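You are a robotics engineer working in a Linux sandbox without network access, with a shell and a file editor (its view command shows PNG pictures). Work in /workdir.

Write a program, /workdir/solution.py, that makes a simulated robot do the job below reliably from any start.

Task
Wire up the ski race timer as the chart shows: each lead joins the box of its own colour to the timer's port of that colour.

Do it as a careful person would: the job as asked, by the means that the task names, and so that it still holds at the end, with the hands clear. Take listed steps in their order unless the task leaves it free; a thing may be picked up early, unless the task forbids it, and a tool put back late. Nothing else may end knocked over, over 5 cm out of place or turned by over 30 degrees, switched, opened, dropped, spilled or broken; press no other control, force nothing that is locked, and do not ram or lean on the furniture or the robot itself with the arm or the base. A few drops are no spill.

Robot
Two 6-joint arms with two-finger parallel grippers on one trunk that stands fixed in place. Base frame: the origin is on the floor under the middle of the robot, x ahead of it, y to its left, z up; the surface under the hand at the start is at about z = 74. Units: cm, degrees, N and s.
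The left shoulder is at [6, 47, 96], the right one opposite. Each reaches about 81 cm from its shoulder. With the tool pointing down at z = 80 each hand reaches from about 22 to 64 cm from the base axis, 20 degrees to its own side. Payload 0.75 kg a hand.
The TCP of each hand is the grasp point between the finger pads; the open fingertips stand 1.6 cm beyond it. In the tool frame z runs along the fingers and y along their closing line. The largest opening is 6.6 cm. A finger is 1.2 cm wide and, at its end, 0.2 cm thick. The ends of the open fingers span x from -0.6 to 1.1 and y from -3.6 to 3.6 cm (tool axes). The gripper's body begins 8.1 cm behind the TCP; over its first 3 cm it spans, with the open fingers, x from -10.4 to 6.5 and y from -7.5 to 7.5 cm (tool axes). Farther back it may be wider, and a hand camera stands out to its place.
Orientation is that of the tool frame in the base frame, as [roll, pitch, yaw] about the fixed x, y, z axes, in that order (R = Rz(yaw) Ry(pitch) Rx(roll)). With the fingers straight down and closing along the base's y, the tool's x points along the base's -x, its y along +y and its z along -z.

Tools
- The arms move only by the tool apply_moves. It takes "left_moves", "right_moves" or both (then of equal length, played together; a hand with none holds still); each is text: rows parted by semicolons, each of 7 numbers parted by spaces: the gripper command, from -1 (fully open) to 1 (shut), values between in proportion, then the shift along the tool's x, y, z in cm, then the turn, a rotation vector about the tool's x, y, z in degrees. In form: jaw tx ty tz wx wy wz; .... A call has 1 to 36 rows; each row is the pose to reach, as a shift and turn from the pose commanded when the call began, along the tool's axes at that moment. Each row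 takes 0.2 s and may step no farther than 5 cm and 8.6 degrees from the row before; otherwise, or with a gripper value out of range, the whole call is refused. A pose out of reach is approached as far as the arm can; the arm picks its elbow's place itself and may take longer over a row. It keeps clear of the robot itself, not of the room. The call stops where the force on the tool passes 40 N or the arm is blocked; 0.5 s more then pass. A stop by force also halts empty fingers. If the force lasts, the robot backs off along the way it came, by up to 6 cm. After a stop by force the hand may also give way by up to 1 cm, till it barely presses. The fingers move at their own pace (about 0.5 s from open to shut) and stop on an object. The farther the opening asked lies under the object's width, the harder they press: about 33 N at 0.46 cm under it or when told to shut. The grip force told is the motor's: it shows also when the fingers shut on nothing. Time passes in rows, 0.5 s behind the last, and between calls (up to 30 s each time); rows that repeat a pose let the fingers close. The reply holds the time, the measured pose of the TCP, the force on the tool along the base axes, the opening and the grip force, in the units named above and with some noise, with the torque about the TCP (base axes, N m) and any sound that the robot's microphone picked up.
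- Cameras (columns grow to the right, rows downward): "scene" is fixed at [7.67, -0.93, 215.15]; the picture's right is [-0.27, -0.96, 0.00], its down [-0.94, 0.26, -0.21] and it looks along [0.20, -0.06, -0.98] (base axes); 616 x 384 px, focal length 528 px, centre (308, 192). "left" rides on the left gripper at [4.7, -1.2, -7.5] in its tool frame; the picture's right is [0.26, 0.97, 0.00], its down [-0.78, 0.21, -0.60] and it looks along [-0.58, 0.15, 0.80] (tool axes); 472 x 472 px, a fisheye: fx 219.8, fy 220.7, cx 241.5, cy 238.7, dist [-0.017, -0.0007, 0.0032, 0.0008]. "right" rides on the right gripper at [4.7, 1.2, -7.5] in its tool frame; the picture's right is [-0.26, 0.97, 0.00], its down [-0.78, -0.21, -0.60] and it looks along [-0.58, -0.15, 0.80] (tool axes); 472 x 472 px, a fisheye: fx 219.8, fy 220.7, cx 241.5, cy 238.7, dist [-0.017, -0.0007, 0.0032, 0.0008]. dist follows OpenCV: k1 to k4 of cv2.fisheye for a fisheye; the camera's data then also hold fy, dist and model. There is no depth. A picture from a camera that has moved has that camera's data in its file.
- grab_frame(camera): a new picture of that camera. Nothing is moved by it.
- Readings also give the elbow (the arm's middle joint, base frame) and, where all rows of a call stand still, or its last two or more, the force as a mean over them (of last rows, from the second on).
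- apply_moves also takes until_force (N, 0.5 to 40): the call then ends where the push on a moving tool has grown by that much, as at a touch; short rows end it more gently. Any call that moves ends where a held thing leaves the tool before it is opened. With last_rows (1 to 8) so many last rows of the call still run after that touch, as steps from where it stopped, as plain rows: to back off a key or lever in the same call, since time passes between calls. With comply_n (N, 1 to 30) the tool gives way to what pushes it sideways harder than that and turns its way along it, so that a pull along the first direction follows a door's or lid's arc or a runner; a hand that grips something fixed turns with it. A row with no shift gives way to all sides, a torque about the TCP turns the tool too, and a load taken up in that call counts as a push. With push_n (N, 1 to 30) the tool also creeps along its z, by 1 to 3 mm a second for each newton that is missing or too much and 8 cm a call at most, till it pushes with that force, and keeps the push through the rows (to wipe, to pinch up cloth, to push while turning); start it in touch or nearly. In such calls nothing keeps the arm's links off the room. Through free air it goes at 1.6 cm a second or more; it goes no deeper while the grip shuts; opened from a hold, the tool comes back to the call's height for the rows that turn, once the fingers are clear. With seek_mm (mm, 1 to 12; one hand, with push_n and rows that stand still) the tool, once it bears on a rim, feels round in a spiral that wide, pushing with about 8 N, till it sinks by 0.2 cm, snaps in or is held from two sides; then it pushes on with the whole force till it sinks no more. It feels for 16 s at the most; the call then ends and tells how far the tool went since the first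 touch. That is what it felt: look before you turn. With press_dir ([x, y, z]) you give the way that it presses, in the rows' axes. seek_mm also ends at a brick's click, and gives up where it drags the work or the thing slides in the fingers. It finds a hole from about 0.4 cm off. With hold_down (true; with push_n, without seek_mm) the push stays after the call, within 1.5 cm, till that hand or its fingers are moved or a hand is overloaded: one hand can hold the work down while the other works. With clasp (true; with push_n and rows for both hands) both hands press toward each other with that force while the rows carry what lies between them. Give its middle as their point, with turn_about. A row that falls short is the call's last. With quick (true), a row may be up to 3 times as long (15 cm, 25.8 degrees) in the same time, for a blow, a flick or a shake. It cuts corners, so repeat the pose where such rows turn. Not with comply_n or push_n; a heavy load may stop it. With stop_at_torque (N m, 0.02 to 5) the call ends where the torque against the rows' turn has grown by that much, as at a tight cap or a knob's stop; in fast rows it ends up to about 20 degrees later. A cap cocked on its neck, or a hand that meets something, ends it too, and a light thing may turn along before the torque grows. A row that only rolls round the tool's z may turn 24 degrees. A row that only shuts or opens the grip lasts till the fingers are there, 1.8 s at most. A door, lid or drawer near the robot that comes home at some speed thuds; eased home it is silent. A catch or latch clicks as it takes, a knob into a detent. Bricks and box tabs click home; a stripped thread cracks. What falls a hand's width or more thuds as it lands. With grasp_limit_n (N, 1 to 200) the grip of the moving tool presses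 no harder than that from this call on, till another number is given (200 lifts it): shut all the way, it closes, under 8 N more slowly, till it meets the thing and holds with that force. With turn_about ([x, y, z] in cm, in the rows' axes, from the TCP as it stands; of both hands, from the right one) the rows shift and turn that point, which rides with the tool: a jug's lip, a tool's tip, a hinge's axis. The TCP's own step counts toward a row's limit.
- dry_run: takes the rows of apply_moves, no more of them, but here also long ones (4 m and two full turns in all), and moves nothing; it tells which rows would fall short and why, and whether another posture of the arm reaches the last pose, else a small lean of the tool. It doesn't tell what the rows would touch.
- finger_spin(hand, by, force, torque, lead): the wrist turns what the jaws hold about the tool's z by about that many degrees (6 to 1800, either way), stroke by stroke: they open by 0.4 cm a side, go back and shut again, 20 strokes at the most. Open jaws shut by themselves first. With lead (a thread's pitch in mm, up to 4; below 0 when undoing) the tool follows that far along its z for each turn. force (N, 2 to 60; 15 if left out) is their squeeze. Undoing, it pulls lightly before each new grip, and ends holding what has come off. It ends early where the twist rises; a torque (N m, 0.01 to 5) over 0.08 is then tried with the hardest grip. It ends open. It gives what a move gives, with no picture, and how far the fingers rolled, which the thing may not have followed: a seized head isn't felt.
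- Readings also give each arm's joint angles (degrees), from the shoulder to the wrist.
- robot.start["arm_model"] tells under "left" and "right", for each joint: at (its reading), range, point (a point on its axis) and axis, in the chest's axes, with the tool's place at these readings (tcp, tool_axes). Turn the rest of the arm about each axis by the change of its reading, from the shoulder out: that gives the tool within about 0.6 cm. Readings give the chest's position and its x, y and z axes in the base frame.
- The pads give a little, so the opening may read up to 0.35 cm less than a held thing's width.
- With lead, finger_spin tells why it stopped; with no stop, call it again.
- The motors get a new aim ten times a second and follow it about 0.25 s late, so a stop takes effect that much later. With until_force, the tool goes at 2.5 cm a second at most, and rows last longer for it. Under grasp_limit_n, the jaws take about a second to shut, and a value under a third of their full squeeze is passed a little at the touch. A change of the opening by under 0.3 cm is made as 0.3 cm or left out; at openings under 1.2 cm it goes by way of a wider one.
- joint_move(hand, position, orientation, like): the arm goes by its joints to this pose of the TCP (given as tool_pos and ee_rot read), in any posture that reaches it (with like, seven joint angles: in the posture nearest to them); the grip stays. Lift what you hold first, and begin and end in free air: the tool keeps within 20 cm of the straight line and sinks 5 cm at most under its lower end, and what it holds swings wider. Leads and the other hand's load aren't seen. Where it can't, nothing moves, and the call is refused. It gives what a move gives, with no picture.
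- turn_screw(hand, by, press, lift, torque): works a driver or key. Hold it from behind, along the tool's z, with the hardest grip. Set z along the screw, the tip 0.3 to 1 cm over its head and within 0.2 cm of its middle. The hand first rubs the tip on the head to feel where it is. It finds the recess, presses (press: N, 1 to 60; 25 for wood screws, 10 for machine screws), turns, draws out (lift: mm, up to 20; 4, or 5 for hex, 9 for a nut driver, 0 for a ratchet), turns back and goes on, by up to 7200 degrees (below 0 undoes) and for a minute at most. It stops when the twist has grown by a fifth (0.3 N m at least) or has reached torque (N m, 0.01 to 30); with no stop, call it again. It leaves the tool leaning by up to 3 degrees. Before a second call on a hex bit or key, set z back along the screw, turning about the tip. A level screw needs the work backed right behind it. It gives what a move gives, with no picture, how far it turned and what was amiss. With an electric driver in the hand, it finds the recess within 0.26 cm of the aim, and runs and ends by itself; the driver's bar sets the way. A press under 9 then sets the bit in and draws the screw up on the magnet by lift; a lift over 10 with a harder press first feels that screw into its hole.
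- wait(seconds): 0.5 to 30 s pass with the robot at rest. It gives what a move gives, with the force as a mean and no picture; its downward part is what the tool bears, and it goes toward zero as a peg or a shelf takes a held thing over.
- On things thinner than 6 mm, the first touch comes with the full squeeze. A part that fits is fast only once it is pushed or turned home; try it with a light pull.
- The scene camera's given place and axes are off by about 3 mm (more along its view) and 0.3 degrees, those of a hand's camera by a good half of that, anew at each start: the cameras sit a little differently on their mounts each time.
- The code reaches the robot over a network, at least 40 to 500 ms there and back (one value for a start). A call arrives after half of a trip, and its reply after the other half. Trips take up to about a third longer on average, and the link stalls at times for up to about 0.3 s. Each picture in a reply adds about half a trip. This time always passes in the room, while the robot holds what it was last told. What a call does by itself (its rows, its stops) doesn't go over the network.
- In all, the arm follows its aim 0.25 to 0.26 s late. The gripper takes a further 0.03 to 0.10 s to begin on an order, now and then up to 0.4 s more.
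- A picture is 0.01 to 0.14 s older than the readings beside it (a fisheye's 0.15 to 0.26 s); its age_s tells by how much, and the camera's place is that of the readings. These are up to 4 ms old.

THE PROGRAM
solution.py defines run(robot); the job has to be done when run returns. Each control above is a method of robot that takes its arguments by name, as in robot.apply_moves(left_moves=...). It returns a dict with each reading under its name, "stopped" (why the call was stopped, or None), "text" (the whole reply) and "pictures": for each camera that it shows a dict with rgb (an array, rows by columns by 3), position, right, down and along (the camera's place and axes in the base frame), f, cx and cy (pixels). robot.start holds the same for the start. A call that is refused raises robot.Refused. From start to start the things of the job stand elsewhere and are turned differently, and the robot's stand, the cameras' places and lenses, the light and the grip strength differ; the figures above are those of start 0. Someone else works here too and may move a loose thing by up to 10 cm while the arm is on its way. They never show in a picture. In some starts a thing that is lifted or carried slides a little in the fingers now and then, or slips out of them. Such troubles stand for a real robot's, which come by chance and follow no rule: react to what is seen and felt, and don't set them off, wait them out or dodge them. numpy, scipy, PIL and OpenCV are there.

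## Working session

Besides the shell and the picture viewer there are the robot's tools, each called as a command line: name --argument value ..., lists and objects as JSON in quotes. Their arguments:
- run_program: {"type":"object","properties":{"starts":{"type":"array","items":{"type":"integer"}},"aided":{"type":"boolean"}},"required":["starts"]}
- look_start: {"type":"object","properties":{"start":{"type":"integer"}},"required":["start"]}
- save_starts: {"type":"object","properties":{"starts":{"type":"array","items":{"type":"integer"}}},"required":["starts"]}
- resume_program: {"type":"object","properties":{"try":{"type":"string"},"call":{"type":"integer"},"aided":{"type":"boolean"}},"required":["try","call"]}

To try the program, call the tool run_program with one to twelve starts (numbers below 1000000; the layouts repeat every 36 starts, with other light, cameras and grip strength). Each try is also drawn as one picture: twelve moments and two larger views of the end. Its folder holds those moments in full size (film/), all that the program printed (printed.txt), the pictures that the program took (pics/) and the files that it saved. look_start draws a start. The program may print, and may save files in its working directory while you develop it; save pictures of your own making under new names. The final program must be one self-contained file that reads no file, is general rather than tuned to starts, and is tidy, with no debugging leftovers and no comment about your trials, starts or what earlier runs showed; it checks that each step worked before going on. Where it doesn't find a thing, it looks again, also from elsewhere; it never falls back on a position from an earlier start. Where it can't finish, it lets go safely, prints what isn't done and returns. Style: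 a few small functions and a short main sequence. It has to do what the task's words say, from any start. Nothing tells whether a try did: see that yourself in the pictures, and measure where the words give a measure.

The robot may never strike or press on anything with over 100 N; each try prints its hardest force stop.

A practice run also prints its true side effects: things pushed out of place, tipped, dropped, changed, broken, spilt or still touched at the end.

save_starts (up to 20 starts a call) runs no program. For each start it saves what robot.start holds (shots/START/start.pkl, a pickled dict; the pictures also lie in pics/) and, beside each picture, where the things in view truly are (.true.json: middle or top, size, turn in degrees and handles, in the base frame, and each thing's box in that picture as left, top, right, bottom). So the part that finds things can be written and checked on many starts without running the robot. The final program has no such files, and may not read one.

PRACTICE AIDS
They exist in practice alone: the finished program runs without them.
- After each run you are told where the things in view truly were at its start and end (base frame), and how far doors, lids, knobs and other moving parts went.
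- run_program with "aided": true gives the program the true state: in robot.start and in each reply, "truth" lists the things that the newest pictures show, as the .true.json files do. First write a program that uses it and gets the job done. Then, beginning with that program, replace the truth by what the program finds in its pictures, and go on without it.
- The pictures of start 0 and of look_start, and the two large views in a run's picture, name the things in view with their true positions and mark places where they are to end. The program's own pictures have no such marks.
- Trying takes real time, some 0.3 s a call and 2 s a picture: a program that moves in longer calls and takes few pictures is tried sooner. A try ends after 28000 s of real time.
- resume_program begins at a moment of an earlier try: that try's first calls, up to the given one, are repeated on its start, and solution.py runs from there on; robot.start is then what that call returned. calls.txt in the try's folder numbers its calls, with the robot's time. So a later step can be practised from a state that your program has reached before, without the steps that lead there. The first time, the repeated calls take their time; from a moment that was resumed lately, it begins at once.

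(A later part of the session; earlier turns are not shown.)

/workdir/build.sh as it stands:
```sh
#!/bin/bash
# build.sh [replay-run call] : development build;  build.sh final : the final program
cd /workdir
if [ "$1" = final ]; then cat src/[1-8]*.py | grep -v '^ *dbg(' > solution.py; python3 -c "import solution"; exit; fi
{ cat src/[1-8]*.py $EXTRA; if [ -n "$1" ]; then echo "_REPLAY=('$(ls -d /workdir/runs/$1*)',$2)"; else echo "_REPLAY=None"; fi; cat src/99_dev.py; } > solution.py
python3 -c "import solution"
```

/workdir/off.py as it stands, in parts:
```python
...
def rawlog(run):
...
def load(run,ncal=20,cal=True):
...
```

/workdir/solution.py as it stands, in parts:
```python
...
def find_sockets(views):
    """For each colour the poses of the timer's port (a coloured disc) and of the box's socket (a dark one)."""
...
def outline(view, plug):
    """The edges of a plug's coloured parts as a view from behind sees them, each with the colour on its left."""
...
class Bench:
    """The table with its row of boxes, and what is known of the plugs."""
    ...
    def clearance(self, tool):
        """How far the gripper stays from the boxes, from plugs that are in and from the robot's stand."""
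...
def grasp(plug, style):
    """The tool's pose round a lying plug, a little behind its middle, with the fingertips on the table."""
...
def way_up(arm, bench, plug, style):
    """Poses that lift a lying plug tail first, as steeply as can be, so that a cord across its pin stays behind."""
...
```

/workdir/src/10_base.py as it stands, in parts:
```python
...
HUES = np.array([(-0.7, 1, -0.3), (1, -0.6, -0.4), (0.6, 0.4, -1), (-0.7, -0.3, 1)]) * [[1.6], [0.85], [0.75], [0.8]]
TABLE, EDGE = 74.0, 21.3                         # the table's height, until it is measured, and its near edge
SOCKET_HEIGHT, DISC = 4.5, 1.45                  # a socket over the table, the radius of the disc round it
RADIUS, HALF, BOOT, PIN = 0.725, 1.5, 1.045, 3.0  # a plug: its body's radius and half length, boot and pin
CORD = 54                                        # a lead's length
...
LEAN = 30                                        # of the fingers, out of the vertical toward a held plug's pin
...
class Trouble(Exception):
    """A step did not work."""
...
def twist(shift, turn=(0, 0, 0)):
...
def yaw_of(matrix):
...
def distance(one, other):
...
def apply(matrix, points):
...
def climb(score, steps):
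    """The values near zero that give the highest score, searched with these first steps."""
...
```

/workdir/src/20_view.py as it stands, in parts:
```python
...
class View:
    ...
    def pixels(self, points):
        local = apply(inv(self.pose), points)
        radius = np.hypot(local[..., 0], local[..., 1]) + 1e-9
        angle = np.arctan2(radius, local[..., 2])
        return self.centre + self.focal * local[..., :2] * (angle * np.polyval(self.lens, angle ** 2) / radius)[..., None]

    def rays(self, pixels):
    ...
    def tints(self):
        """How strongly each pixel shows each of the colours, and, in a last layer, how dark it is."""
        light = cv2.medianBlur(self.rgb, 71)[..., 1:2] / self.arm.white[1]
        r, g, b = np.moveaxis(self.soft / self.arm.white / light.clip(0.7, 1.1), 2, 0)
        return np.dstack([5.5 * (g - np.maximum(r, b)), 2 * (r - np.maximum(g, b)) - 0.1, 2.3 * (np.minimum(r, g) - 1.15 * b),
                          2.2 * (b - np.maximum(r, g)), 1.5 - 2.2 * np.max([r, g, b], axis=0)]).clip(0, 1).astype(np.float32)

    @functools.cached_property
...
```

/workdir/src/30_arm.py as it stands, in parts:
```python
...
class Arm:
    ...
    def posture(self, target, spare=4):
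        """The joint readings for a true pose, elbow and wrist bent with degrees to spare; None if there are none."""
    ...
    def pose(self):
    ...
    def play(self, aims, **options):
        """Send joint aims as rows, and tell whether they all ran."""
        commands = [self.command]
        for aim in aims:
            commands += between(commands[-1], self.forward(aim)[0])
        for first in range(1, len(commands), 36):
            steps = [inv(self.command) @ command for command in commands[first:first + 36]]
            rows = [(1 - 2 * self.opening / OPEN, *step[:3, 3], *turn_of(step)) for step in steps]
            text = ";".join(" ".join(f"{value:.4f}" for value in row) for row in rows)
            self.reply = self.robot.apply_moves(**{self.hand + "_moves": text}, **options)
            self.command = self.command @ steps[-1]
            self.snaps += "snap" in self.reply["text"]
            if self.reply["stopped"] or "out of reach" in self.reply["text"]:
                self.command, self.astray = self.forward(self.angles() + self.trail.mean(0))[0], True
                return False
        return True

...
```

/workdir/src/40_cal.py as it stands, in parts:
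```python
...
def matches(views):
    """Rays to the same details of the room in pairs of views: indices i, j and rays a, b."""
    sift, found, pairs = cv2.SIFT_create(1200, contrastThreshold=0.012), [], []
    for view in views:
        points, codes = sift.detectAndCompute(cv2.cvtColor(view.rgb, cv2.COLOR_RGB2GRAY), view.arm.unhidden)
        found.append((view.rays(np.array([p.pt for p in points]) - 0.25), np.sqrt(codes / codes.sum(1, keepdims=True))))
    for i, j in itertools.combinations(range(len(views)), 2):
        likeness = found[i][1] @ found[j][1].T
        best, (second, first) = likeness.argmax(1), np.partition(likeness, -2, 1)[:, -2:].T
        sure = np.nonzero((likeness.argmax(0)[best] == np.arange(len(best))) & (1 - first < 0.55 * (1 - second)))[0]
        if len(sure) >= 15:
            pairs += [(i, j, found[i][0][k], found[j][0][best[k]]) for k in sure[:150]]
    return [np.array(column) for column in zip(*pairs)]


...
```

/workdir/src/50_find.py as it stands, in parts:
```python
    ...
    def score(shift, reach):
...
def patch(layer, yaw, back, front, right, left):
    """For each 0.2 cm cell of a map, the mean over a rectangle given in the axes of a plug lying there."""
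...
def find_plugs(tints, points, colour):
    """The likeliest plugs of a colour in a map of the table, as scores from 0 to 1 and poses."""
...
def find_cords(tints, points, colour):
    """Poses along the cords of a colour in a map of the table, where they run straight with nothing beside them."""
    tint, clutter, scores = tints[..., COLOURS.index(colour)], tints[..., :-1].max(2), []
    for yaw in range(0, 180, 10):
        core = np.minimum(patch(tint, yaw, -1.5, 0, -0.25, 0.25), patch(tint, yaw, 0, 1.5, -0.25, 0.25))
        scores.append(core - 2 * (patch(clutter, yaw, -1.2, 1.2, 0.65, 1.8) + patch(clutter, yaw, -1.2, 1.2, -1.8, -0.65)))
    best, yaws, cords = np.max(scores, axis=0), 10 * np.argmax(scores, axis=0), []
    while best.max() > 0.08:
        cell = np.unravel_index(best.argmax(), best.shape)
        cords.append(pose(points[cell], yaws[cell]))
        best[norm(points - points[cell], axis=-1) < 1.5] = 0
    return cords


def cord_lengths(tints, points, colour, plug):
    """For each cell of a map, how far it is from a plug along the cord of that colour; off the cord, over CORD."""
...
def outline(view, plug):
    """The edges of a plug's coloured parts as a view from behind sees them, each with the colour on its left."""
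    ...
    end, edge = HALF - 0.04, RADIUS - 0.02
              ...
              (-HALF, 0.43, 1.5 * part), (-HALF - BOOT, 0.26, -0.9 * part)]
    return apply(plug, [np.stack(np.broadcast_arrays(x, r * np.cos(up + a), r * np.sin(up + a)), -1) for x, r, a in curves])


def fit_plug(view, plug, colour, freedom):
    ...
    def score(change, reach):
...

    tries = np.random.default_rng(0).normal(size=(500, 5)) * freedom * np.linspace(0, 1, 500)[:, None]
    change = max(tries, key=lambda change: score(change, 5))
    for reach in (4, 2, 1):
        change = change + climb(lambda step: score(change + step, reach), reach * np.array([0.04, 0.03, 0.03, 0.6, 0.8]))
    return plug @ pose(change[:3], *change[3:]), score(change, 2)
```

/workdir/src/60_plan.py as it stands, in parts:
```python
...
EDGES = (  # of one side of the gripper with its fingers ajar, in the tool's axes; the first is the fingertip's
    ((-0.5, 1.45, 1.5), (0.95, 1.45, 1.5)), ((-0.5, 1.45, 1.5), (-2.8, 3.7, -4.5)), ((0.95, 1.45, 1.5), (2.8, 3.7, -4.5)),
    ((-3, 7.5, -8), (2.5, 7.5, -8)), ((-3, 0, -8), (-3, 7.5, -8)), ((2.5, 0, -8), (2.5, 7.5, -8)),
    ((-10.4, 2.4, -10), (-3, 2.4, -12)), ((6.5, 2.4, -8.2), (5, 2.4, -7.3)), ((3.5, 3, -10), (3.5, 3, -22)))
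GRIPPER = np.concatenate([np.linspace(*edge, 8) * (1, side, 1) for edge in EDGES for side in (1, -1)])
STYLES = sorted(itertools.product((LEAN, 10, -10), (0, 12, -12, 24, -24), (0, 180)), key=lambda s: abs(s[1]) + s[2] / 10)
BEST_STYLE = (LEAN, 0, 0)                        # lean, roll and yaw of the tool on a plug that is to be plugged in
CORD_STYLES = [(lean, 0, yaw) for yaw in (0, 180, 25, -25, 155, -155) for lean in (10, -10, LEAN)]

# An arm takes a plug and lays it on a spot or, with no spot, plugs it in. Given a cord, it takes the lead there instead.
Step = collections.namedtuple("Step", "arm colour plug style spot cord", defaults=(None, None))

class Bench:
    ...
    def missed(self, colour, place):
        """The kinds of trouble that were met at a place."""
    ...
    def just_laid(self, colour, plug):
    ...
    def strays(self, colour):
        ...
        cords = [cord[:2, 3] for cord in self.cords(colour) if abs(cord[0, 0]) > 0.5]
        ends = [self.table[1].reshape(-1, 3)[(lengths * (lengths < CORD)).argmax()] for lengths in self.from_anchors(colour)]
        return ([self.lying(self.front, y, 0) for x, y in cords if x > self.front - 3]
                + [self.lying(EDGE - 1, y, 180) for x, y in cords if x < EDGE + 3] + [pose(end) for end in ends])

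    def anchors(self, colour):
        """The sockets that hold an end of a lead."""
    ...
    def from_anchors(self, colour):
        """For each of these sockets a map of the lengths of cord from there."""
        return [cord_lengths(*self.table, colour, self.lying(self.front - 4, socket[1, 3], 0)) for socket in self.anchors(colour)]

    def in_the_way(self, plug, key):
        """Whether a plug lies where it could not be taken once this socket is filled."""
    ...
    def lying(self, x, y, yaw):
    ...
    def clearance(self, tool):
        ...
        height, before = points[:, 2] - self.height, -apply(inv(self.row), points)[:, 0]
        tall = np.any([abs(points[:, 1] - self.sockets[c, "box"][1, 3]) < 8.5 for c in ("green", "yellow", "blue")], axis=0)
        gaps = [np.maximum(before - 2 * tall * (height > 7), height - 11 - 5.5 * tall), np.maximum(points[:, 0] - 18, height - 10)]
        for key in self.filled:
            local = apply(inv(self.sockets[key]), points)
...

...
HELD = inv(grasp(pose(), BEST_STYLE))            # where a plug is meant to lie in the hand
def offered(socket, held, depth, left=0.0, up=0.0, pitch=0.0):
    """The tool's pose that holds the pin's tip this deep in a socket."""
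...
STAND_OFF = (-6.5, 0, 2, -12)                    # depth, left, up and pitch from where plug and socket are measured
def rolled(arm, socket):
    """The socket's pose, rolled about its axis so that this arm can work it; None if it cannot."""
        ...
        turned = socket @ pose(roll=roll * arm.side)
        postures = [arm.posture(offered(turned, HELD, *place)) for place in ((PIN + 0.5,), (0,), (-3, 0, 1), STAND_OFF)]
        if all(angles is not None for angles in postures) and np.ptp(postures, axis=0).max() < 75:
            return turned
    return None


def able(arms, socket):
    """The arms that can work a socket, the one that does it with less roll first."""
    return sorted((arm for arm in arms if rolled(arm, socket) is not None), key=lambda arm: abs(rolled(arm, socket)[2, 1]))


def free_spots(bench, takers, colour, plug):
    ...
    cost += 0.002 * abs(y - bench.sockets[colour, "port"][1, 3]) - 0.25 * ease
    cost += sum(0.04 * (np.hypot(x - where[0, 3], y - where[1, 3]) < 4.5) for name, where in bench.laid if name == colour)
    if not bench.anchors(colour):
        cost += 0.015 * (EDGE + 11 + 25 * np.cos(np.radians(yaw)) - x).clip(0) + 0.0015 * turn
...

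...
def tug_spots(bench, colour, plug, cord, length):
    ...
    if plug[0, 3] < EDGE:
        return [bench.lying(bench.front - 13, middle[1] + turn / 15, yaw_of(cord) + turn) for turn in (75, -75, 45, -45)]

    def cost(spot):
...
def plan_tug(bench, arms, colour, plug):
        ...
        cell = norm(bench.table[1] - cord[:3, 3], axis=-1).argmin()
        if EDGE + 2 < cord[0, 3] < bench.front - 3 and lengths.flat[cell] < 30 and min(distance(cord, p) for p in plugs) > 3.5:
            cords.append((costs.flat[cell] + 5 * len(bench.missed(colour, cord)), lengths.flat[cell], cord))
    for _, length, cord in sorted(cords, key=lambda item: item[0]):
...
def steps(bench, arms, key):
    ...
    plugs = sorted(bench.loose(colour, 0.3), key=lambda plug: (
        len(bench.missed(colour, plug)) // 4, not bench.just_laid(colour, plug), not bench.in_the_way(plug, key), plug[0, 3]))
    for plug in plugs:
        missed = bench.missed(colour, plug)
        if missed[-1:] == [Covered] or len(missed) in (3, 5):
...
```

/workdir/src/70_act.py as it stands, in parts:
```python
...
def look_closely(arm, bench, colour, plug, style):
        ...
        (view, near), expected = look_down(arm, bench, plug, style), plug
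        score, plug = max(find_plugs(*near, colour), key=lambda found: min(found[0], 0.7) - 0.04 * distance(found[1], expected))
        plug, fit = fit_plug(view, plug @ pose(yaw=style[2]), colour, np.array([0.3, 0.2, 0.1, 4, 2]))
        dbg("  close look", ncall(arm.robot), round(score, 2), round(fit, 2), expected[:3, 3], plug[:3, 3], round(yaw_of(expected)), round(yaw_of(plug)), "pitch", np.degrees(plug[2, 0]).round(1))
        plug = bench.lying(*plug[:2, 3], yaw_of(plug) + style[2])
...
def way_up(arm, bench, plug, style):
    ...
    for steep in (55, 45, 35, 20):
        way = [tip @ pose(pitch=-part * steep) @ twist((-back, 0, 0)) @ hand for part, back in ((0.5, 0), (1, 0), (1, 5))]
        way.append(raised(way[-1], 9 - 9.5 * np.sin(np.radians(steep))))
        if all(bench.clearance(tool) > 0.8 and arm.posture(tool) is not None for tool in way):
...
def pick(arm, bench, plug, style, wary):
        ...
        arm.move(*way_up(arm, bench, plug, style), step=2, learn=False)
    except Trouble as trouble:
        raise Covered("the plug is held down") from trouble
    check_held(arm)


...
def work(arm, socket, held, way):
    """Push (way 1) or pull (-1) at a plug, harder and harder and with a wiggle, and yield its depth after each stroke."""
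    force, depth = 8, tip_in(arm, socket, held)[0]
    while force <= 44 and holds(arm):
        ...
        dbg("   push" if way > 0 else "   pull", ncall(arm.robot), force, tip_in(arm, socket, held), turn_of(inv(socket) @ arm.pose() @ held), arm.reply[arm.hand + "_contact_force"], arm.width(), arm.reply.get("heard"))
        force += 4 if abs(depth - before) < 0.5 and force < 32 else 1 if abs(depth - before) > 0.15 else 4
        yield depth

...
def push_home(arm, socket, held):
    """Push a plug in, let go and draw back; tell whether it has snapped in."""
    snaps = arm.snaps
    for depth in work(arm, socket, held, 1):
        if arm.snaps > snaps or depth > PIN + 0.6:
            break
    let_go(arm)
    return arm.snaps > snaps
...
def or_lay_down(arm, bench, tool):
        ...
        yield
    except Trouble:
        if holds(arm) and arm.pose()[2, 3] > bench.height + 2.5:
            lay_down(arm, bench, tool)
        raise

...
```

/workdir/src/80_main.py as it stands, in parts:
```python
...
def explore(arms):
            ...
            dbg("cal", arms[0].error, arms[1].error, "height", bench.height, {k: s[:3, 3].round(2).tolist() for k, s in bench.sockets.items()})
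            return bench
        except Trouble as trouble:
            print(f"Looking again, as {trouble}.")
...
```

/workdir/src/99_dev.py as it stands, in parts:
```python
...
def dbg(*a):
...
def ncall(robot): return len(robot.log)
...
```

```bash
cd /workdir; sed -n 1,75p runs/033_start35*/dbg.txt | cut -c1-210
```

```text
quality 0.6031553398058253
cal [-0.2  -0.2   0.02  0.53  0.44 -0.44 -0.06  0.08  0.05 -0.05  0.1   0.09] [ 0.68 -0.1  -0.15 -1.68 -0.23 -0.42  0.05  0.1   0.28 -0.04  0.01 -0.01] height 74.24997321852078 {('green', 'port'): [48.99, 7.9, 
## ('yellow', 'port') 50 [(1.07, 25.5, -9.8, 100), (1.05, 30.1, -9.0, 100), (0.21, 28.9, -10.2, 10), (0.2, 28.5, -8.6, 10)] ['right', 'left']
  plan right yellow [25.5 -9.8] (30, 12, 0) (array([36.3, -4. ]), 105) 
  close look 52 1.36 0.59 [25.5  -9.8  74.97] [25.38 -9.83 74.96] 100 100 pitch 0.6
   descend 3.5 [ 0.09 -0.1  -0.05]
   descend 2.4 [ 0.14 -0.11  0.01]
   descend 1.7 [-0.04 -0.21 -0.05]
   down [-0.02  0.    0.04] [-2.7, -4.9, 5.8]
   relaxed [-0.03 -0.    0.04] [-2.1, 0.6, 0.7]
   width 1.34 59
   tail first 55
  call 60 apply_moves stopped: stopped in row 25 (right hand): the held thing left the tool; the commanded pose is now the measured one
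  TROUBLE the plug is held down 63
## ('yellow', 'port') 69 [(1.15, 24.5, -9.0, 90), (1.01, 30.1, -9.2, 100), (0.25, 24.7, -13.0, -100), (0.24, 25.9, -8.2, 180)] ['right', 'left']
  plan right yellow [24.5 -9. ] (30, 0, 25) (array([ 37.9, -14.8]), 90) ('TUG', array([ 24.9, -14.8]))
  tug 71 [ 24.9 -14.8] [-0.8  0.2  0. ]
   descend 3.5 [-0.11 -0.02 -0.04]
   descend 2.4 [ 0.02 -0.    0.03]
   descend 1.7 [ 0.    0.06 -0.03]
   down [-0.07 -0.36  0.09] [-8.4, -13.9, 18.6]
   relaxed [-0.14 -0.44  0.1 ] [-1.4, -1.8, 2.0]
   width 0.31 78
## ('yellow', 'port') 88 [(1.24, 32.3, -10.2, 130), (1.21, 33.1, -8.2, 110), (0.49, 34.7, -13.4, -50), (0.26, 36.5, -25.2, -100)] ['right', 'left']
  plan right yellow [ 32.3 -10.2] (30, 0, 0) None 
  close look 90 1.49 0.5 [ 32.3  -10.2   74.97] [32.08 -9.96 74.92] 130 130 pitch 0.4
   descend 3.5 [-0.08 -0.07 -0.03]
   descend 2.4 [-0.03  0.1   0.06]
   descend 1.7 [0.01 0.18 0.14]
   down [-0.25 -1.18 -1.07] [0.7, -1.2, 11.1]
   relaxed [-0.23 -1.25 -1.09] [-2.2, -1.3, 1.2]
   width 0.0 97
  TROUBLE the right hand holds no plug 100
## ('yellow', 'port') 106 [(1.08, 35.1, -6.8, 110), (1.02, 33.9, -7.6, 120), (0.43, 36.1, -11.2, -60), (0.36, 38.3, -18.2, -80)] ['right', 'left']
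  plan right yellow [33.9 -7.6] (30, 0, 0) None 
  close look 108 1.32 0.56 [33.9  -7.6  74.97] [33.67 -7.64 74.96] 120 116 pitch 0.9
   descend 3.5 [-0.04 -0.05 -0.06]
   descend 2.4 [ 0.03  0.05 -0.  ]
   descend 1.7 [-0.15 -0.12  0.03]
   down [-0.71 -0.94 -1.1 ] [-2.7, -6.1, 15.5]
   relaxed [-0.73 -1.03 -1.11] [5.4, 2.3, 2.7]
   width 0.0 115
  TROUBLE the right hand holds no plug 118
## ('yellow', 'port') 124 [(1.04, 34.3, -7.4, 110), (1.02, 36.1, -6.4, 100), (0.41, 38.5, -18.6, -80), (0.36, 37.3, -14.2, 110)] ['right', 'left']
  plan right yellow [34.3 -7.4] (30, 0, 0) None 
  close look 126 1.42 0.58 [34.3  -7.4  74.97] [34.17 -7.28 74.97] 110 109 pitch 0.8
   descend 3.5 [ 0.09  0.02 -0.  ]
   descend 2.4 [-0.12 -0.11  0.04]
   descend 1.7 [-0.18 -0.09 -0.13]
   down [-0.86 -0.5  -0.97] [-9.0, -11.1, 18.9]
   relaxed [-0.9  -0.5  -0.97] [-1.6, -0.7, 6.6]
   width 0.0 133
  TROUBLE the right hand holds no plug 136
## ('yellow', 'port') 142 [(1.14, 36.1, -6.0, 100), (1.05, 34.1, -7.4, 110), (0.43, 37.3, -14.0, 110), (0.41, 38.5, -17.8, -80)] ['right', 'left']
  plan right yellow [34.1 -7.4] (10, 0, 0) (array([32.3, -8. ]), 105) 
  close look 144 1.46 0.55 [34.1  -7.4  74.97] [34.08 -7.29 74.98] 110 111 pitch 0.4
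   descend 3.5 [-0.07  0.09  0.02]
   descend 2.4 [0.07 0.06 0.11]
   descend 1.7 [0.1  0.12 0.14]
   down [-0.37 -0.77 -0.83] [0.0, -0.4, 12.8]
   relaxed [-0.42 -0.84 -0.88] [-4.1, -4.6, 2.5]
   width 1.04 151
  TROUBLE the right hand holds no plug 154
## ('yellow', 'port') 160 [(1.02, 29.9, -7.8, 80), (1.0, 41.3, -44.8, -90), (0.18, 21.7, -33.0, -130), (0.17, 29.3, -11.6, -100)] ['right', 'left']
  plan right yellow [29.9 -7.8] (30, 0, 0) None 
  close look 162 1.37 0.58 [29.9  -7.8  74.97] [29.94 -7.79 74.97] 80 79 pitch 0.4
   descend 3.5 [ 0.14  0.02 -0.08]
   descend 2.4 [0.3  0.15 0.08]
   descend 1.7 [0.23 0.1  0.08]
   down [ 0.11  0.06 -0.04] [-7.2, -11.5, 12.8]
   relaxed [-0.01  0.07 -0.03] [-0.8, 0.0, 0.7]
   width 1.34 169
   tail first 55
  call 170 apply_moves stopped: stopped in row 25 (right hand): the held thing left the tool; the commanded pose is now the measured one
  TROUBLE the plug is held down 173
```

```bash
cd /workdir; cat sum.sh rep.sh w21.py off.py; sed -n '/## (.red., .box/,$p' runs/033_start33*/dbg.txt | cut -c1-200 | head -90
```

```text
#!/bin/bash
# sum.sh RUN : one digest per start
for f in runs/$1*/dbg.txt; do echo "== ${f:5:12} $(grep 'real time' $f)"; awk '/^##/{gsub(/[^a-z]/,"",$2);gsub(/[^a-z]/,"",$3);k=substr($2,1,1) substr($3,1,1); if(k!=last){printf " | %s:",k;last=k}} /  plan/{printf " %s", ($0~/TUG/)?"T":(($0~/None/)?"P":"r")} /tail first/{printf "%s",$3} /seated/{printf " s%s",$4} /TROUBLE/{m=$0; c=(m~/badly/)?"BAD":(m~/holds no/)?"NONE":(m~/where it was seen/)?"ABS":(m~/can be grasped/)?"NOPLAN":(m~/caught/)?"CORD":(m~/held down/)?"HELD":(m~/get to/)?"GOAL":(m~/cannot reach/)?"REACH":(m~/in the way/)?"TRAP":(m~/as it lies/)?"LIES":(m~/no plug in/)?"EMPTY":"OTHER"; printf "[%s@%s]",c,$NF} /Traceback/{printf " CRASH"} END{print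 ""}' $f; done
#!/bin/bash
grep '^##\|TROUBLE\|plan\|measure\|seated\|real time\|Trace\|Error\|snap\|^cal\|REFUSED\|stopped\|tug' runs/$1*/dbg.txt | sed 's/np.float64//g; s/array//g; s/  */ /g; s/apply_moves stopped: stopped in//; s/the force on the tool passed its limit at/FORCE/; s/(the readings are from after the stop)//; s/; the commanded.*//; s/ q \[.*//; s/\(^##.*), (.*), \)(.*), (.*)\]/\1]/' | cut -c1-${2:-120}
from off import *
ims=[]
for a in sys.argv[1:]:
    run,ns=a.split(':');st,lg=rawlog(run)
    for n in map(int,ns.split(',')):
        r=lg[n-1][2];im=r['pictures'][lg[n-1][1]['camera']]['rgb'][::-1,::-1].copy();im=(255*(im/255.)**.7).astype(np.uint8);cv2.putText(im,f'{run[-2:]} {n}',(5,20),0,.7,(255,255,255),2);ims.append(im)
tile(ims,4)
"""offline helper: load a run's log and rebuild arms and views"""
import pickle,sys,glob,time,os
exec(''.join(open(f).read() for f in sorted(glob.glob('/workdir/src/[1-8]*.py'))),globals())
np.set_printoptions(precision=2, suppress=True, linewidth=200)
def dbg(*a): print(*a)
class Fake:
    def __init__(s,st): s.start=st
def rundir(run): return glob.glob(f'/workdir/runs/{run}*')[0]
_d=open('/workdir/src/99_dev.py').read();import pickle as _pk,os as _os;exec(_d[_d.index('def _pack'):])
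def rawlog(run):
    d=rundir(run);return pickle.load(open(d+'/log.pkl','rb')) if os.path.exists(d+'/log.pkl') else _load(d)
def load(run,ncal=20,cal=True):
    d=rundir(run);st,lg=rawlog(run)
    rob=Fake(st);arms=[Arm(rob,'left'),Arm(rob,'right')];views=[]
    for n,(nm,kw,r) in enumerate(lg):
        if not isinstance(r,dict): continue
        if nm=='grab_frame':
            if kw['camera']=='scene': continue
            a=arms[kw['camera']=='right'];v=View(a,r['pictures'][a.hand]);v.n=n+1;v.reply=a.reply;views.append(v)
        else:
            for a in arms: a.reply=r
    for a in arms:
        vs=iter([v for v in views[:ncal] if v.arm is a]);a.move=lambda *x,**k:None;a.look=lambda:next(vs);survey(a,0);del a.move,a.look
    if cal:
        f=d+'/err.pkl'
        if os.path.exists(f):
            for a,e in zip(arms,pickle.load(open(f,'rb'))): a.error=e
        else:
            print(calibrate(arms,views[:ncal])); pickle.dump([a.error for a in arms],open(f,'wb'))
        for v in views: v.pose=v.corrected(v.arm.error)
    return arms,views,lg
def tile(ims,cols,out='/workdir/v/a.png',sc=1):
    ims=[cv2.resize(i,None,fx=sc,fy=sc,interpolation=cv2.INTER_CUBIC) if sc!=1 else i for i in ims]
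    ims=[np.dstack([i]*3) if i.ndim==2 else i for i in ims]
    H=max(i.shape[0] for i in ims);W=max(i.shape[1] for i in ims)
    ims=[np.pad(i,((0,H-i.shape[0]+2),(0,W-i.shape[1]+2),(0,0))) for i in ims]
    while len(ims)%cols: ims.append(ims[0]*0)
    cv2.imwrite(out,np.clip(np.vstack([np.hstack(ims[i:i+cols]) for i in range(0,len(ims),cols)]),0,255).astype(np.uint8)[...,::-1])
def draw(v,curves,sc=4,r=60,text=None):
    px=np.concatenate([v.pixels(c).reshape(-1,2) for c in curves]);c=np.clip(np.round((px.min(0)+px.max(0))/2).astype(int),0,470)
    im=cv2.resize(np.pad((255*(v.rgb/255.)**.6).astype(np.uint8),((r,r),(r,r),(0,0)))[c[1]:c[1]+2*r,c[0]:c[0]+2*r],None,fx=sc,fy=sc,interpolation=cv2.INTER_CUBIC)
    for p in px: cv2.circle(im,tuple(np.round((p-c+r+.5)*sc-.5).astype(int).tolist()),1,(0,255,255),-1)
    im=im[::-1,::-1].copy()
    cv2.putText(im,str(text if text is not None else getattr(v,'n','')),(3,14),0,.5,(255,255,255),1)
    return im
def scatter(xy,xr,yr,size=(900,700),col=None,gridstep=None,rad=1):
    im=np.full((size[1],size[0],3),255,np.uint8)
    f=lambda p:(int((p[0]-xr[0])/(xr[1]-xr[0])*size[0]),int((yr[1]-p[1])/(yr[1]-yr[0])*size[1]))
    gx,gy=gridstep or (5,5)
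    for x in np.arange(np.ceil(min(xr)/gx)*gx,max(xr),gx): cv2.line(im,f((x,yr[0])),f((x,yr[1])),(220,220,220));cv2.putText(im,f'{x:.3g}',(f((x,0))[0],size[1]-5),0,.4,0)
    for y in np.arange(np.ceil(min(yr)/gy)*gy,max(yr),gy): cv2.line(im,f((xr[0],y)),f((xr[1],y)),(220,220,220));cv2.putText(im,f'{y:.3g}',(2,f((0,y))[1]),0,.4,0)
    for k,p in enumerate(xy):
        if np.isfinite(p).all() and abs(np.array(p)).max()<1e4: cv2.circle(im,f(p),rad,(200,0,0) if col is None else col[k],-1)
    return im
## ('red', 'box') 547 [(0.88, 43.1, -4.8, -20), (0.27, 53.3, -1.0, 80), (0.21, 38.9, 3.8, -60), (0.2, 39.5, -3.6, 160)] ['right']
  plan right red [43.1 -4.8] (30, 0, 0) None 
  close look 549 1.3 0.47 [43.1  -4.8  75.25] [43.35 -4.84 75.25] -20 -17 pitch 0.9
   descend 3.5 [ 0.33 -0.2   0.25]
   descend 2.4 [ 0.23 -0.21  0.19]
   descend 1.7 [-0.12  0.43 -0.21]
   descend 1.6 [-0.14  0.25 -0.22]
   descend 1.5 [-0.02  0.06 -0.08]
   down [ 0.03 -0.2   0.05] [-1.3, -1.1, 4.1]
   relaxed [ 0.03 -0.19  0.05] [-2.6, -1.8, 3.8]
   width 1.34 558
   tail first 35
  call 560 apply_moves stopped: stopped in row 11 (right hand): the force on the tool passed its limit at 41 N (the readings are from after the stop); the commanded pose is now the measured one
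  TROUBLE the right arm did not get to its goal 566
## ('red', 'box') 576 [(0.9, 42.3, -6.8, -10), (0.47, 26.5, 2.6, -50), (0.47, 26.3, 7.6, -70), (0.42, 26.1, 5.0, -60)] ['right']
  plan right red [42.3 -6.8] (30, 0, 0) None 
  close look 578 1.28 0.45 [42.3  -6.8  75.25] [42.6  -6.76 75.31] -10 -7 pitch 4.4
   descend 3.5 [ 0.05  0.1  -0.04]
   descend 2.4 [-0.09  0.02  0.08]
   descend 1.7 [-0.07 -0.03 -0.  ]
   down [-0.11 -0.03  0.07] [-1.5, -2.3, 2.7]
   relaxed [-0.04 -0.04  0.08] [2.4, 2.4, 0.0]
   width 1.4 585
   tail first 35
  call 587 apply_moves stopped: stopped in row 8 (right hand): the force on the tool passed its limit at 44 N (the readings are from after the stop); the commanded pose is now the measured one
  TROUBLE the right arm did not get to its goal 593
## ('red', 'box') 603 [(0.85, 42.1, -8.2, -10), (0.4, 25.3, 5.6, -110), (0.38, 25.7, 0.6, -50), (0.33, 25.5, 2.8, 70)] ['right']
  plan right red [42.1 -8.2] (30, 0, 0) None 
  close look 605 0.83 0.42 [42.1  -8.2  75.25] [42.02 -8.06 75.23] -10 -5 pitch 0.9
   descend 3.5 [0.25 0.07 0.04]
   descend 2.4 [ 0.46 -0.12  0.15]
   descend 1.7 [-0.03  0.32 -0.13]
   descend 1.6 [ 0.    0.24 -0.14]
   down [ 0.19  0.09 -0.04] [-1.4, 0.2, 6.4]
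   relaxed [ 0.19  0.2  -0.03] [2.0, 1.9, 0.7]
   width 1.34 613
   tail first 45
  call 615 apply_moves stopped: stopped in row 9 (right hand): the force on the tool passed its limit at 40 N (the readings are from after the stop); the commanded pose is now the measured one
  TROUBLE the right arm did not get to its goal 621
## ('red', 'box') 631 [(0.59, 42.1, -9.2, -10), (0.55, 25.9, 7.4, 20), (0.48, 26.1, -1.8, -80), (0.47, 24.9, 5.0, -60)] ['right']
  plan right red [42.1 -9.2] (30, 0, 0) None 
  close look 633 1.31 0.4 [42.1  -9.2  75.25] [42.19 -8.86 75.18] -10 -2 pitch -2.6
   descend 3.5 [ 0.51  0.63 -0.23]
   descend 2.4 [ 0.43  0.42 -0.28]
   descend 1.7 [ 0.42  0.4  -0.24]
   descend 1.6 [ 0.07  0.86 -0.5 ]
   descend 1.5 [ 0.59  0.27 -0.22]
   down [ 0.25  0.81 -0.34] [-4.3, -7.1, 3.0]
   relaxed [ 0.32  0.92 -0.44] [-3.7, -7.3, 1.2]
   width 1.34 642
   tail first 45
  call 644 apply_moves stopped: stopped in row 8 (right hand): the force on the tool passed its limit at 40 N (the readings are from after the stop); the commanded pose is now the measured one
  TROUBLE the right arm did not get to its goal 650
## ('red', 'box') 660 [(0.94, 42.5, -9.6, 0), (0.52, 25.7, -2.8, -40), (0.5, 24.5, 2.4, -110), (0.47, 25.7, 6.0, 20)] ['right']
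  plan right red [42.5 -9.6] (10, 0, 0) (array([44.3, -6. ]), 0) 
  close look 662 1.36 0.5 [42.5  -9.6  75.25] [42.44 -9.8  75.16] 0 1 pitch -0.4
   descend 3.5 [0.02 0.13 0.1 ]
   descend 2.4 [-0.01  0.13  0.01]
   descend 1.7 [0.05 0.07 0.22]
   down [ 0.03 -0.02  0.05] [1.2, 2.0, 7.3]
   relaxed [ 0.04 -0.01  0.05] [0.7, -0.1, 2.8]
   width 1.34 669
## ('red', 'box') 686 [(0.62, 43.7, -7.2, 10), (0.6, 25.3, 4.0, -100), (0.49, 25.9, 1.0, -50), (0.45, 25.7, 7.2, 20)] ['right']
  plan right red [43.7 -7.2] (10, 0, 0) (array([ 32.3, -10. ]), 0) 
  close look 688 1.0 0.42 [43.7  -7.2  75.25] [43.74 -7.13 75.31] 10 7 pitch 2.1
   descend 3.5 [-0.01  0.13  0.02]
   descend 2.4 [ 0.1   0.03 -0.11]
   descend 1.7 [-0.64  0.45 -0.63]
   descend 1.6 [ 0.1  -0.08  0.05]
   down [-0.11  0.11 -0.04] [-6.5, -8.0, 3.2]
   relaxed [-0.08  0.16 -0.05] [1.4, 3.3, 0.6]
   width 1.18 696
  call 698 apply_moves stopped: stopped in row 6 (right hand): the force on the tool passed its limit at 41 N (the readings are from after the stop); the commanded pose is now the measured one
  TROUBLE the right arm did not get to its goal 704
## ('red', 'box') 714 [(0.53, 42.5, -7.0, 20), (0.37, 25.1, 5.0, -110), (0.37, 25.7, 0.4, -50), (0.31, 25.5, 2.6, 70)] ['right']
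  plan right red [42.5 -7. ] (10, 0, 0) (array([32.7 ,  0.46]), 0) ('TUG', array([37.7, -8.2]))
  tug 716 [37.7 -8.2] [ 0.6 -0.   0. ]
   descend 3.5 [ 0.38  0.11 -0.11]
   descend 2.4 [-0.1   0.05 -0.12]
   descend 1.7 [-0.24  0.15 -0.04]
   down [-0.17  0.09  0.13] [1.9, 2.2, 9.9]
   relaxed [-0.18  0.07  0.11] [-1.9, -4.2, -0.5]
   width 0.34 723
## ('red', 'box') 737 [(0.81, 36.5, -1.6, 0), (0.52, 25.3, 10.2, -100), (0.45, 24.1, 4.8, 120), (0.44, 25.7, 1.8, -60)] ['right']
  plan right red [36.5 -1.6] (30, 0, 0) None 
  close look 739 1.33 0.48 [36.5  -1.6  75.25] [36.62 -1.49 75.23] 0 3 pitch 0.8
   descend 3.5 [0.4  0.16 0.02]
   descend 2.4 [0.43 0.06 0.05]
   descend 1.7 [ 0.21  0.24 -0.1 ]
   down [0.2  0.19 0.  ] [-0.3, 1.4, 3.6]
```

```bash
cd /workdir; cat src/[1-8]*.py | grep -v '^ *dbg(' > /tmp/f.py; wc -l /tmp/f.py; awk 'length>120{print FNR": "length}' /tmp/f.py | tr '\n' ' '; python3 -m pyflakes /tmp/f.py; python3 -m pycodestyle --version; cat > w23.py <<'E'
from off import *
import glob,os
for d in sorted(glob.glob('runs/03[123]_start*')):
    st,lg=rawlog(os.path.basename(d));pos={}
    for r in [st]+[x[2] for x in lg]:
        if isinstance(r,dict):
            for t in r.get('truth') or []:
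                if 'plug' not in t['name'] and 'lead' not in t['name'] and 'centre' in t: pos.setdefault(t['name'],[]).append(t['centre'])
    print(d[5:],{k:np.ptp(v,axis=0).max().round(1) for k,v in pos.items() if np.ptp(v,axis=0).max()>0.15},len(pos),end=' | ')
E
python3 w23.py
```

```text
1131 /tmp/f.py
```

```bash
cd /workdir; cat > w24.py <<'E'
import glob,re,numpy as np
rows=[]
for f in sorted(glob.glob('runs/03[0-3]_start*/dbg.txt')):
    L=open(f).read().split('\n')
    for i,l in enumerate(L):
        if l.startswith('   relaxed'):
            m=[float(x) for x in re.findall(r'-?\d+\.?\d*',l.split(']')[0])]
            plan=[x for x in L[:i] if x.startswith('  plan')][-1]
            if 'TUG' in plan: continue
            w=float(L[i+1].split()[1]) if 'width' in L[i+1] else -1
            out='ok'
            for x in L[i+1:]:
                if x.startswith('##'): break
                if 'TROUBLE' in x: out=x[10:40];break
            rows.append((m[2],m[1],m[0],w,out,f[5:16]))
print(len(rows))
for r in sorted(rows)[:32]: print(r)
E
python3 w24.py
```

```text
710
(-1.44, 1.14, 0.36, 0.0, 'the right hand holds no plug 6', '030_start21')
(-1.29, 0.43, -0.73, 0.0, 'the left hand holds no plug 28', '031_start27')
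(-1.26, 0.13, -0.71, 0.0, 'the left hand holds no plug 29', '031_start27')
(-1.11, -1.03, -0.73, 0.0, 'the right hand holds no plug 1', '033_start35')
(-1.09, -1.25, -0.23, 0.0, 'the right hand holds no plug 1', '033_start35')
(-1.08, 0.56, -0.78, 1.04, 'the right hand holds no plug 3', '030_start19')
(-1.0, 0.09, 0.05, 0.99, 'the left hand holds no plug 31', '031_start27')
(-0.97, -0.5, -0.9, 0.0, 'the right hand holds no plug 1', '033_start35')
(-0.94, -0.82, -1.13, 0.18, 'the left hand holds no plug 73', '032_start27')
(-0.93, -1.22, 0.35, 0.0, 'the left hand holds no plug 33', '031_start25')
(-0.92, -0.99, -0.89, 0.0, 'the right hand holds no plug 3', '031_start18')
(-0.88, -0.84, -0.42, 1.04, 'the right hand holds no plug 1', '033_start35')
(-0.86, -0.48, -0.38, 0.72, 'the right hand holds no plug 2', '031_start21')
(-0.85, 0.92, -0.86, 0.0, 'the left hand holds no plug 22', '030_start18')
(-0.78, 0.14, -0.68, -1, 'the right hand holds no plug 3', '031_start18')
(-0.75, -0.01, -0.58, 1.26, 'ok', '033_start35')
(-0.59, 0.86, -0.72, 0.0, 'the left hand holds no plug 50', '031_start20')
(-0.55, 0.34, -1.09, 0.35, 'the left hand holds no plug 64', '030_start26')
(-0.55, 0.59, 0.37, 1.33, 'ok', '032_start19')
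(-0.54, 0.22, 0.4, 1.43, 'the right hand holds no plug 5', '032_start19')
(-0.53, -0.19, -0.64, 1.35, 'ok', '030_start19')
(-0.53, 0.1, -0.27, 1.33, 'ok', '031_start20')
(-0.53, 0.42, 0.42, 1.56, 'a cord is caught with the plug', '032_start19')
(-0.52, 0.14, 0.21, 1.35, 'ok', '030_start24')
(-0.52, 0.59, -0.16, 1.35, 'ok', '030_start25')
(-0.51, -0.08, -0.11, 1.32, 'the left arm did not get to it', '030_start25')
(-0.48, -0.58, 0.03, 0.2, 'the right hand holds no plug 4', '033_start35')
(-0.48, -0.33, -0.25, 1.43, 'a cord is caught with the plug', '033_start37')
(-0.48, -0.06, -0.91, 1.3, 'the left arm did not get to it', '030_start26')
(-0.47, 0.08, 0.19, 1.33, 'ok', '030_start20')
(-0.46, 0.06, -0.46, 1.39, 'the right arm did not get to i', '031_start20')
(-0.46, 0.08, 0.16, 1.32, 'ok', '030_start25')
```

```bash
cd /workdir; mkdir -p old/src9 && cp src/*.py old/src9/; python3 - <<'E'
import re
def sub(f,a,b):
    s=open('src/'+f).read(); assert s.count(a)==1,(f,a,s.count(a)); open('src/'+f,'w').write(s.replace(a,b))

# ---- view
sub('20_view.py','''        return self.centre + self.focal * local[..., :2] * (angle * np.polyval(self.lens, angle ** 2) / radius)[..., None]
''','''        scale = angle * np.polyval(self.lens, angle ** 2) / radius
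        return self.centre + self.focal * local[..., :2] * scale[..., None]
''')
sub('20_view.py','''        return np.dstack([5.5 * (g - np.maximum(r, b)), 2 * (r - np.maximum(g, b)) - 0.1, 2.3 * (np.minimum(r, g) - 1.15 * b),
                          2.2 * (b - np.maximum(r, g)), 1.5 - 2.2 * np.max([r, g, b], axis=0)]).clip(0, 1).astype(np.float32)
''','''        layers = [5.5 * (g - np.maximum(r, b)), 2 * (r - np.maximum(g, b)) - 0.1, 2.3 * (np.minimum(r, g) - 1.15 * b),
                  2.2 * (b - np.maximum(r, g)), 1.5 - 2.2 * np.max([r, g, b], axis=0)]
        return np.dstack(layers).clip(0, 1).astype(np.float32)
''')
# ---- arm
sub('30_arm.py','''            self.reply = self.robot.apply_moves(**{self.hand + "_moves": text}, **options)
''','''            try:
                self.reply = self.robot.apply_moves(**{self.hand + "_moves": text}, **options)
            except self.robot.Refused as refusal:
                raise Trouble(f"a move of the {self.hand} arm is refused") from refusal
''')
# ---- calibration
sub('40_cal.py','''    return [np.array(column) for column in zip(*pairs)]
''','''    if not pairs:
        raise Trouble("the pictures have nothing in common")
    return [np.array(column) for column in zip(*pairs)]
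''')
# ---- find
sub('50_find.py','''        scores.append(core - 2 * (patch(clutter, yaw, -1.2, 1.2, 0.65, 1.8) + patch(clutter, yaw, -1.2, 1.2, -1.8, -0.65)))
''','''        beside = patch(clutter, yaw, -1.2, 1.2, 0.65, 1.8) + patch(clutter, yaw, -1.2, 1.2, -1.8, -0.65)
        scores.append(core - 2 * beside)
''')
sub('50_find.py','''    return apply(plug, [np.stack(np.broadcast_arrays(x, r * np.cos(up + a), r * np.sin(up + a)), -1) for x, r, a in curves])
''','''    curves = [np.broadcast_arrays(x, r * np.cos(up + angle), r * np.sin(up + angle)) for x, r, angle in curves]
    return apply(plug, np.moveaxis(curves, 1, 2))
''')
sub('50_find.py','''    change = max(tries, key=lambda change: score(change, 5))
    for reach in (4, 2, 1):
        change = change + climb(lambda step: score(change + step, reach), reach * np.array([0.04, 0.03, 0.03, 0.6, 0.8]))
''','''    change, strides = max(tries, key=lambda change: score(change, 5)), np.array([0.04, 0.03, 0.03, 0.6, 0.8])
    for reach in (4, 2, 1):
        change = change + climb(lambda step: score(change + step, reach), reach * strides)
''')
# ---- plan
sub('60_plan.py','''    ((-0.5, 1.45, 1.5), (0.95, 1.45, 1.5)), ((-0.5, 1.45, 1.5), (-2.8, 3.7, -4.5)), ((0.95, 1.45, 1.5), (2.8, 3.7, -4.5)),
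''','''    ((-0.5, 1.45, 1.5), (0.95, 1.45, 1.5)),
    ((-0.5, 1.45, 1.5), (-2.8, 3.7, -4.5)), ((0.95, 1.45, 1.5), (2.8, 3.7, -4.5)),
''')
sub('60_plan.py','''STYLES = sorted(itertools.product((LEAN, 10, -10), (0, 12, -12, 24, -24), (0, 180)), key=lambda s: abs(s[1]) + s[2] / 10)
BEST_STYLE = (LEAN, 0, 0)                        # lean, roll and yaw of the tool on a plug that is to be plugged in
''','''
# A style is the lean, roll and yaw of the tool on what it grasps. A plug is plugged in from the best style alone.
BEST_STYLE = (LEAN, 0, 0)
STYLES = sorted(itertools.product((LEAN, 10, -10), (0, 12, -12, 24, -24), (0, 180)),
                key=lambda style: abs(style[1]) + style[2] / 10)
''')
sub('60_plan.py','''# An arm takes a plug and lays it on a spot or, with no spot, plugs it in. Given a cord, it takes the lead there instead.
''','''# An arm takes a plug and lays it on a spot or, with no spot, plugs it in. Given a cord, it drags that to the spot.
''')
sub('60_plan.py','''        ends = [self.table[1].reshape(-1, 3)[(lengths * (lengths < CORD)).argmax()] for lengths in self.from_anchors(colour)]
''','''        points = self.table[1].reshape(-1, 3)
        ends = [points[(lengths * (lengths < CORD)).argmax()] for lengths in self.from_anchors(colour)]
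''')
sub('60_plan.py','''        return [cord_lengths(*self.table, colour, self.lying(self.front - 4, socket[1, 3], 0)) for socket in self.anchors(colour)]
''','''        return [cord_lengths(*self.table, colour, self.lying(self.front - 4, socket[1, 3], 0))
                for socket in self.anchors(colour)]
''')
sub('60_plan.py','''        tall = np.any([abs(points[:, 1] - self.sockets[c, "box"][1, 3]) < 8.5 for c in ("green", "yellow", "blue")], axis=0)
        gaps = [np.maximum(before - 2 * tall * (height > 7), height - 11 - 5.5 * tall), np.maximum(points[:, 0] - 18, height - 10)]
''','''        tall = np.any([abs(points[:, 1] - self.sockets[colour, "box"][1, 3]) < 8.5 for colour in TALL], axis=0)
        gaps = [np.maximum(before - 2 * tall * (height > 7), height - 11 - 5.5 * tall),
                np.maximum(points[:, 0] - 18, height - 10)]
''')
sub('10_base.py','''TABLE, EDGE =''','''TALL = ("green", "yellow", "blue")               # the boxes that stand higher than the timer
TABLE, EDGE =''')
sub('60_plan.py','''        postures = [arm.posture(offered(turned, HELD, *place)) for place in ((PIN + 0.5,), (0,), (-3, 0, 1), STAND_OFF)]
''','''        places = ((PIN + 0.5,), (0,), (-3, 0, 1), STAND_OFF)
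        postures = [arm.posture(offered(turned, HELD, *place)) for place in places]
''') if False else None
sub('60_plan.py','''    return sorted((arm for arm in arms if rolled(arm, socket) is not None), key=lambda arm: abs(rolled(arm, socket)[2, 1]))
''','''    arms = [arm for arm in arms if rolled(arm, socket) is not None]
    return sorted(arms, key=lambda arm: abs(rolled(arm, socket)[2, 1]))
''')
sub('60_plan.py','''    cost += sum(0.04 * (np.hypot(x - where[0, 3], y - where[1, 3]) < 4.5) for name, where in bench.laid if name == colour)
''','''    cost += sum(0.04 * (np.hypot(x - old[0, 3], y - old[1, 3]) < 4.5) for name, old in bench.laid if name == colour)
''')
sub('60_plan.py','''        return [bench.lying(bench.front - 13, middle[1] + turn / 15, yaw_of(cord) + turn) for turn in (75, -75, 45, -45)]
''','''        return [bench.lying(bench.front - 13, middle[1] + by / 15, yaw_of(cord) + by) for by in (75, -75, 45, -45)]
''')
sub('60_plan.py','''        if EDGE + 2 < cord[0, 3] < bench.front - 3 and lengths.flat[cell] < 30 and min(distance(cord, p) for p in plugs) > 3.5:
''','''        clear = EDGE + 2 < cord[0, 3] < bench.front - 3 and min(distance(cord, other) for other in plugs) > 3.5
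        if clear and lengths.flat[cell] < 30:
''')
sub('60_plan.py','''        len(bench.missed(colour, plug)) // 4, not bench.just_laid(colour, plug), not bench.in_the_way(plug, key), plug[0, 3]))
''','''        len(bench.missed(colour, plug)) // 4, not bench.just_laid(colour, plug),
        not bench.in_the_way(plug, key), plug[0, 3]))
''')
# ---- act
sub('70_act.py','''        score, plug = max(find_plugs(*near, colour), key=lambda found: min(found[0], 0.7) - 0.04 * distance(found[1], expected))
''','''        score, plug = max(find_plugs(*near, colour),
                          key=lambda found: min(found[0], 0.7) - 0.04 * distance(found[1], expected))
''')
sub('70_act.py','''        way = [tip @ pose(pitch=-part * steep) @ twist((-back, 0, 0)) @ hand for part, back in ((0.5, 0), (1, 0), (1, 5))]
''','''        stages = ((steep / 2, 0), (steep, 0), (steep, 5))
        way = [tip @ pose(pitch=-tilt) @ twist((-back, 0, 0)) @ hand for tilt, back in stages]
''')
sub('70_act.py','''    """Push (way 1) or pull (-1) at a plug, harder and harder and with a wiggle, and yield its depth after each stroke."""
''','''    """Push (way 1) or pull (-1) at a plug in strokes, harder where it sticks, and yield its depth after each."""
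''')
sub('70_act.py','''        force += 4 if abs(depth - before) < 0.5 and force < 32 else 1 if abs(depth - before) > 0.15 else 4
''','''        force += 1 if abs(depth - before) > (0.5 if force < 32 else 0.15) else 4
''')
sub('70_act.py','''    """Push a plug in, let go and draw back; tell whether it has snapped in."""
    snaps = arm.snaps
    for depth in work(arm, socket, held, 1):
        if arm.snaps > snaps or depth > PIN + 0.6:
            break
''','''    """Push a plug in, with one more stroke after it snaps; let go, draw back and tell whether it has snapped."""
    snaps, snapped = arm.snaps, False
    for depth in work(arm, socket, held, 1):
        if snapped or depth > PIN + 0.6:
            break
        snapped = arm.snaps > snaps
''')
# ---- main
sub('80_main.py','''        except Trouble as trouble:
            dbg("  TROUBLE", trouble, ncall(arms[0].robot))
            failures += 1
''','''        except Trouble:
            dbg("  TROUBLE", _sys.exc_info()[1], ncall(arms[0].robot))
            failures += 1
''')
sub('99_dev.py','import pickle as _pk,','import sys as _sys, pickle as _pk,')
sub('80_main.py','''            return bench
''','''            if not all(able(arms, socket) for socket in bench.sockets.values()):
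                raise Trouble("a socket seems to be out of reach")
            return bench
''')
E
cat src/[1-8]*.py | grep -v '^ *dbg(' > /tmp/f.py;  awk 'length>120{print FNR": "length": "$0}' /tmp/f.py
cat > lint.py <<'E'
import ast,sys
src=open(sys.argv[1]).read();t=ast.parse(src)
names=[n.id for n in ast.walk(t) if isinstance(n,ast.Name) and isinstance(n.ctx,ast.Load)]+[n.attr for n in ast.walk(t) if isinstance(n,ast.Attribute) and isinstance(n.ctx,ast.Load)]
for n in ast.walk(t):
    if isinstance(n,(ast.FunctionDef,ast.ClassDef)) and n.name not in names and not n.name.startswith('__'): print('unused def',n.name)
    if isinstance(n,(ast.Import,ast.ImportFrom)):
        for a in n.names:
            if (a.asname or a.name) not in names: print('unused import',a.name)
    if isinstance(n,ast.Attribute) and isinstance(n.ctx,ast.Store) and n.attr not in names: print('unused attr',n.attr)
    if isinstance(n,ast.FunctionDef):
        loads={m.id for m in ast.walk(n) if isinstance(m,ast.Name) and isinstance(m.ctx,ast.Load)}
        for m in ast.walk(n):
            if isinstance(m,ast.Name) and isinstance(m.ctx,ast.Store) and m.id not in loads and m.id!='_': print('unused var',n.name,m.id)
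            if isinstance(m,ast.ExceptHandler) and m.name and m.name not in loads: print('unused exc',n.name,m.name)
        for a in n.args.args:
            if a.arg not in loads and a.arg!='self': print('unused arg',n.name,a.arg)
        L=n.end_lineno-n.lineno+1
        if L>22: print('long',n.name,L)
for n in t.body:
    if isinstance(n,ast.Assign):
        for m in ast.walk(n.targets[0]):
            if isinstance(m,ast.Name) and m.id not in names: print('unused const',m.id)
E
python3 lint.py /tmp/f.py
```

```text
long calibrate 23
long steps 23
unused def run
```

```bash
cd /workdir; python3 - <<'E'
def sub(f,a,b):
    s=open('src/'+f).read(); assert s.count(a)==1,(f,a,s.count(a)); open('src/'+f,'w').write(s.replace(a,b))
sub('80_main.py','''        except Trouble:
            dbg("  TROUBLE", _sys.exc_info()[1], ncall(arms[0].robot))
            failures += 1
''','''        except Trouble as trouble:
            dbg("  TROUBLE", trouble, ncall(arms[0].robot))
            print(f"Not yet in the {key[0]} {key[1]}: {trouble}.")
            failures += 1
''')
E
./build.sh final; python3 lint.py solution.py; awk 'length>120' solution.py; grep -n 'dbg\|ncall\|truth\|open(' solution.py; wc solution.py; grep -n -B3 -A1 '^# -----' solution.py | head -70
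python3 - <<'E'
import sys; sys.argv=['x']
from off import *
import importlib.util,glob
old={};exec(''.join(open(f).read() for f in sorted(glob.glob('/workdir/old/src9/[1-8]*.py'))),old)
arms,views,lg=load('033_start32')
v=[v for v in views if v.n==146][0]
p=pose((48.5,-7.8,78.7),3,2)
print(abs(outline(v,p)-old['outline'](v,p)).max(), outline(v,p).shape)
b=Bench(find_sockets(views[:20])); print([ [a.hand for a in able(arms,s)] for s in b.sockets.values()])
ob=old['Bench'](b.sockets); t=grasp(b.lying(42,20,10),BEST_STYLE); print(b.clearance(t),ob.clearance(t))
print(abs(np.array(way_up(arms[0],b,b.lying(35,20,10),BEST_STYLE))).sum()); old['dbg']=print; print(abs(np.array(old['way_up'](arms[0],ob,b.lying(35,20,10),BEST_STYLE))).sum())
E
```

```text
long calibrate 23
long steps 23
unused def run
 1157  7448 56753 solution.py
41-    """A cord lies across a plug."""
42-
43-
44:# ---------------------------------------------------------------- geometry
45-
--
94-    return minimize(lambda x: -score(x * steps), simplex[0], method="Nelder-Mead", options=options).x * steps
95-
96-
97:# ---------------------------------------------------------------- pictures
98-
--
169-    return (total / weights[..., None]).astype(np.float32)
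170-
171-
172:# ---------------------------------------------------------------- the arms
173-
--
332-        self.play([self.angles() + self.lag()] * 3, grasp_limit_n=squeeze)
333-
334-
335:# ---------------------------------------------------------------- calibration
336-
--
402-        view.pose = view.corrected(view.arm.error)
403-
404-
405:# ---------------------------------------------------------------- finding sockets and plugs
406-
--
530-        change = change + climb(lambda step: score(change + step, reach), reach * strides)
531-    return plug @ pose(change[:3], *change[3:]), score(change, 2)
532-
533:# ---------------------------------------------------------------- planning
534-
--
784-    raise Trouble(f"no {key[0]} plug lies where it can be grasped")
785-
786-
787:# ---------------------------------------------------------------- handling plugs
788-
--
1062-        park(arm)
1063-
1064-
1065:# ---------------------------------------------------------------- the job
1066-
quality 0.5741279069767442
None
0.0 (7, 9, 3)
[['left', 'right'], ['left'], ['left', 'right'], ['right'], ['right', 'left'], ['left'], ['right', 'left'], ['right']]
1.5124180855012739 1.5124180855012739
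   tail first 20
546.7794889373979
   tail first 20
546.7794889373979
```

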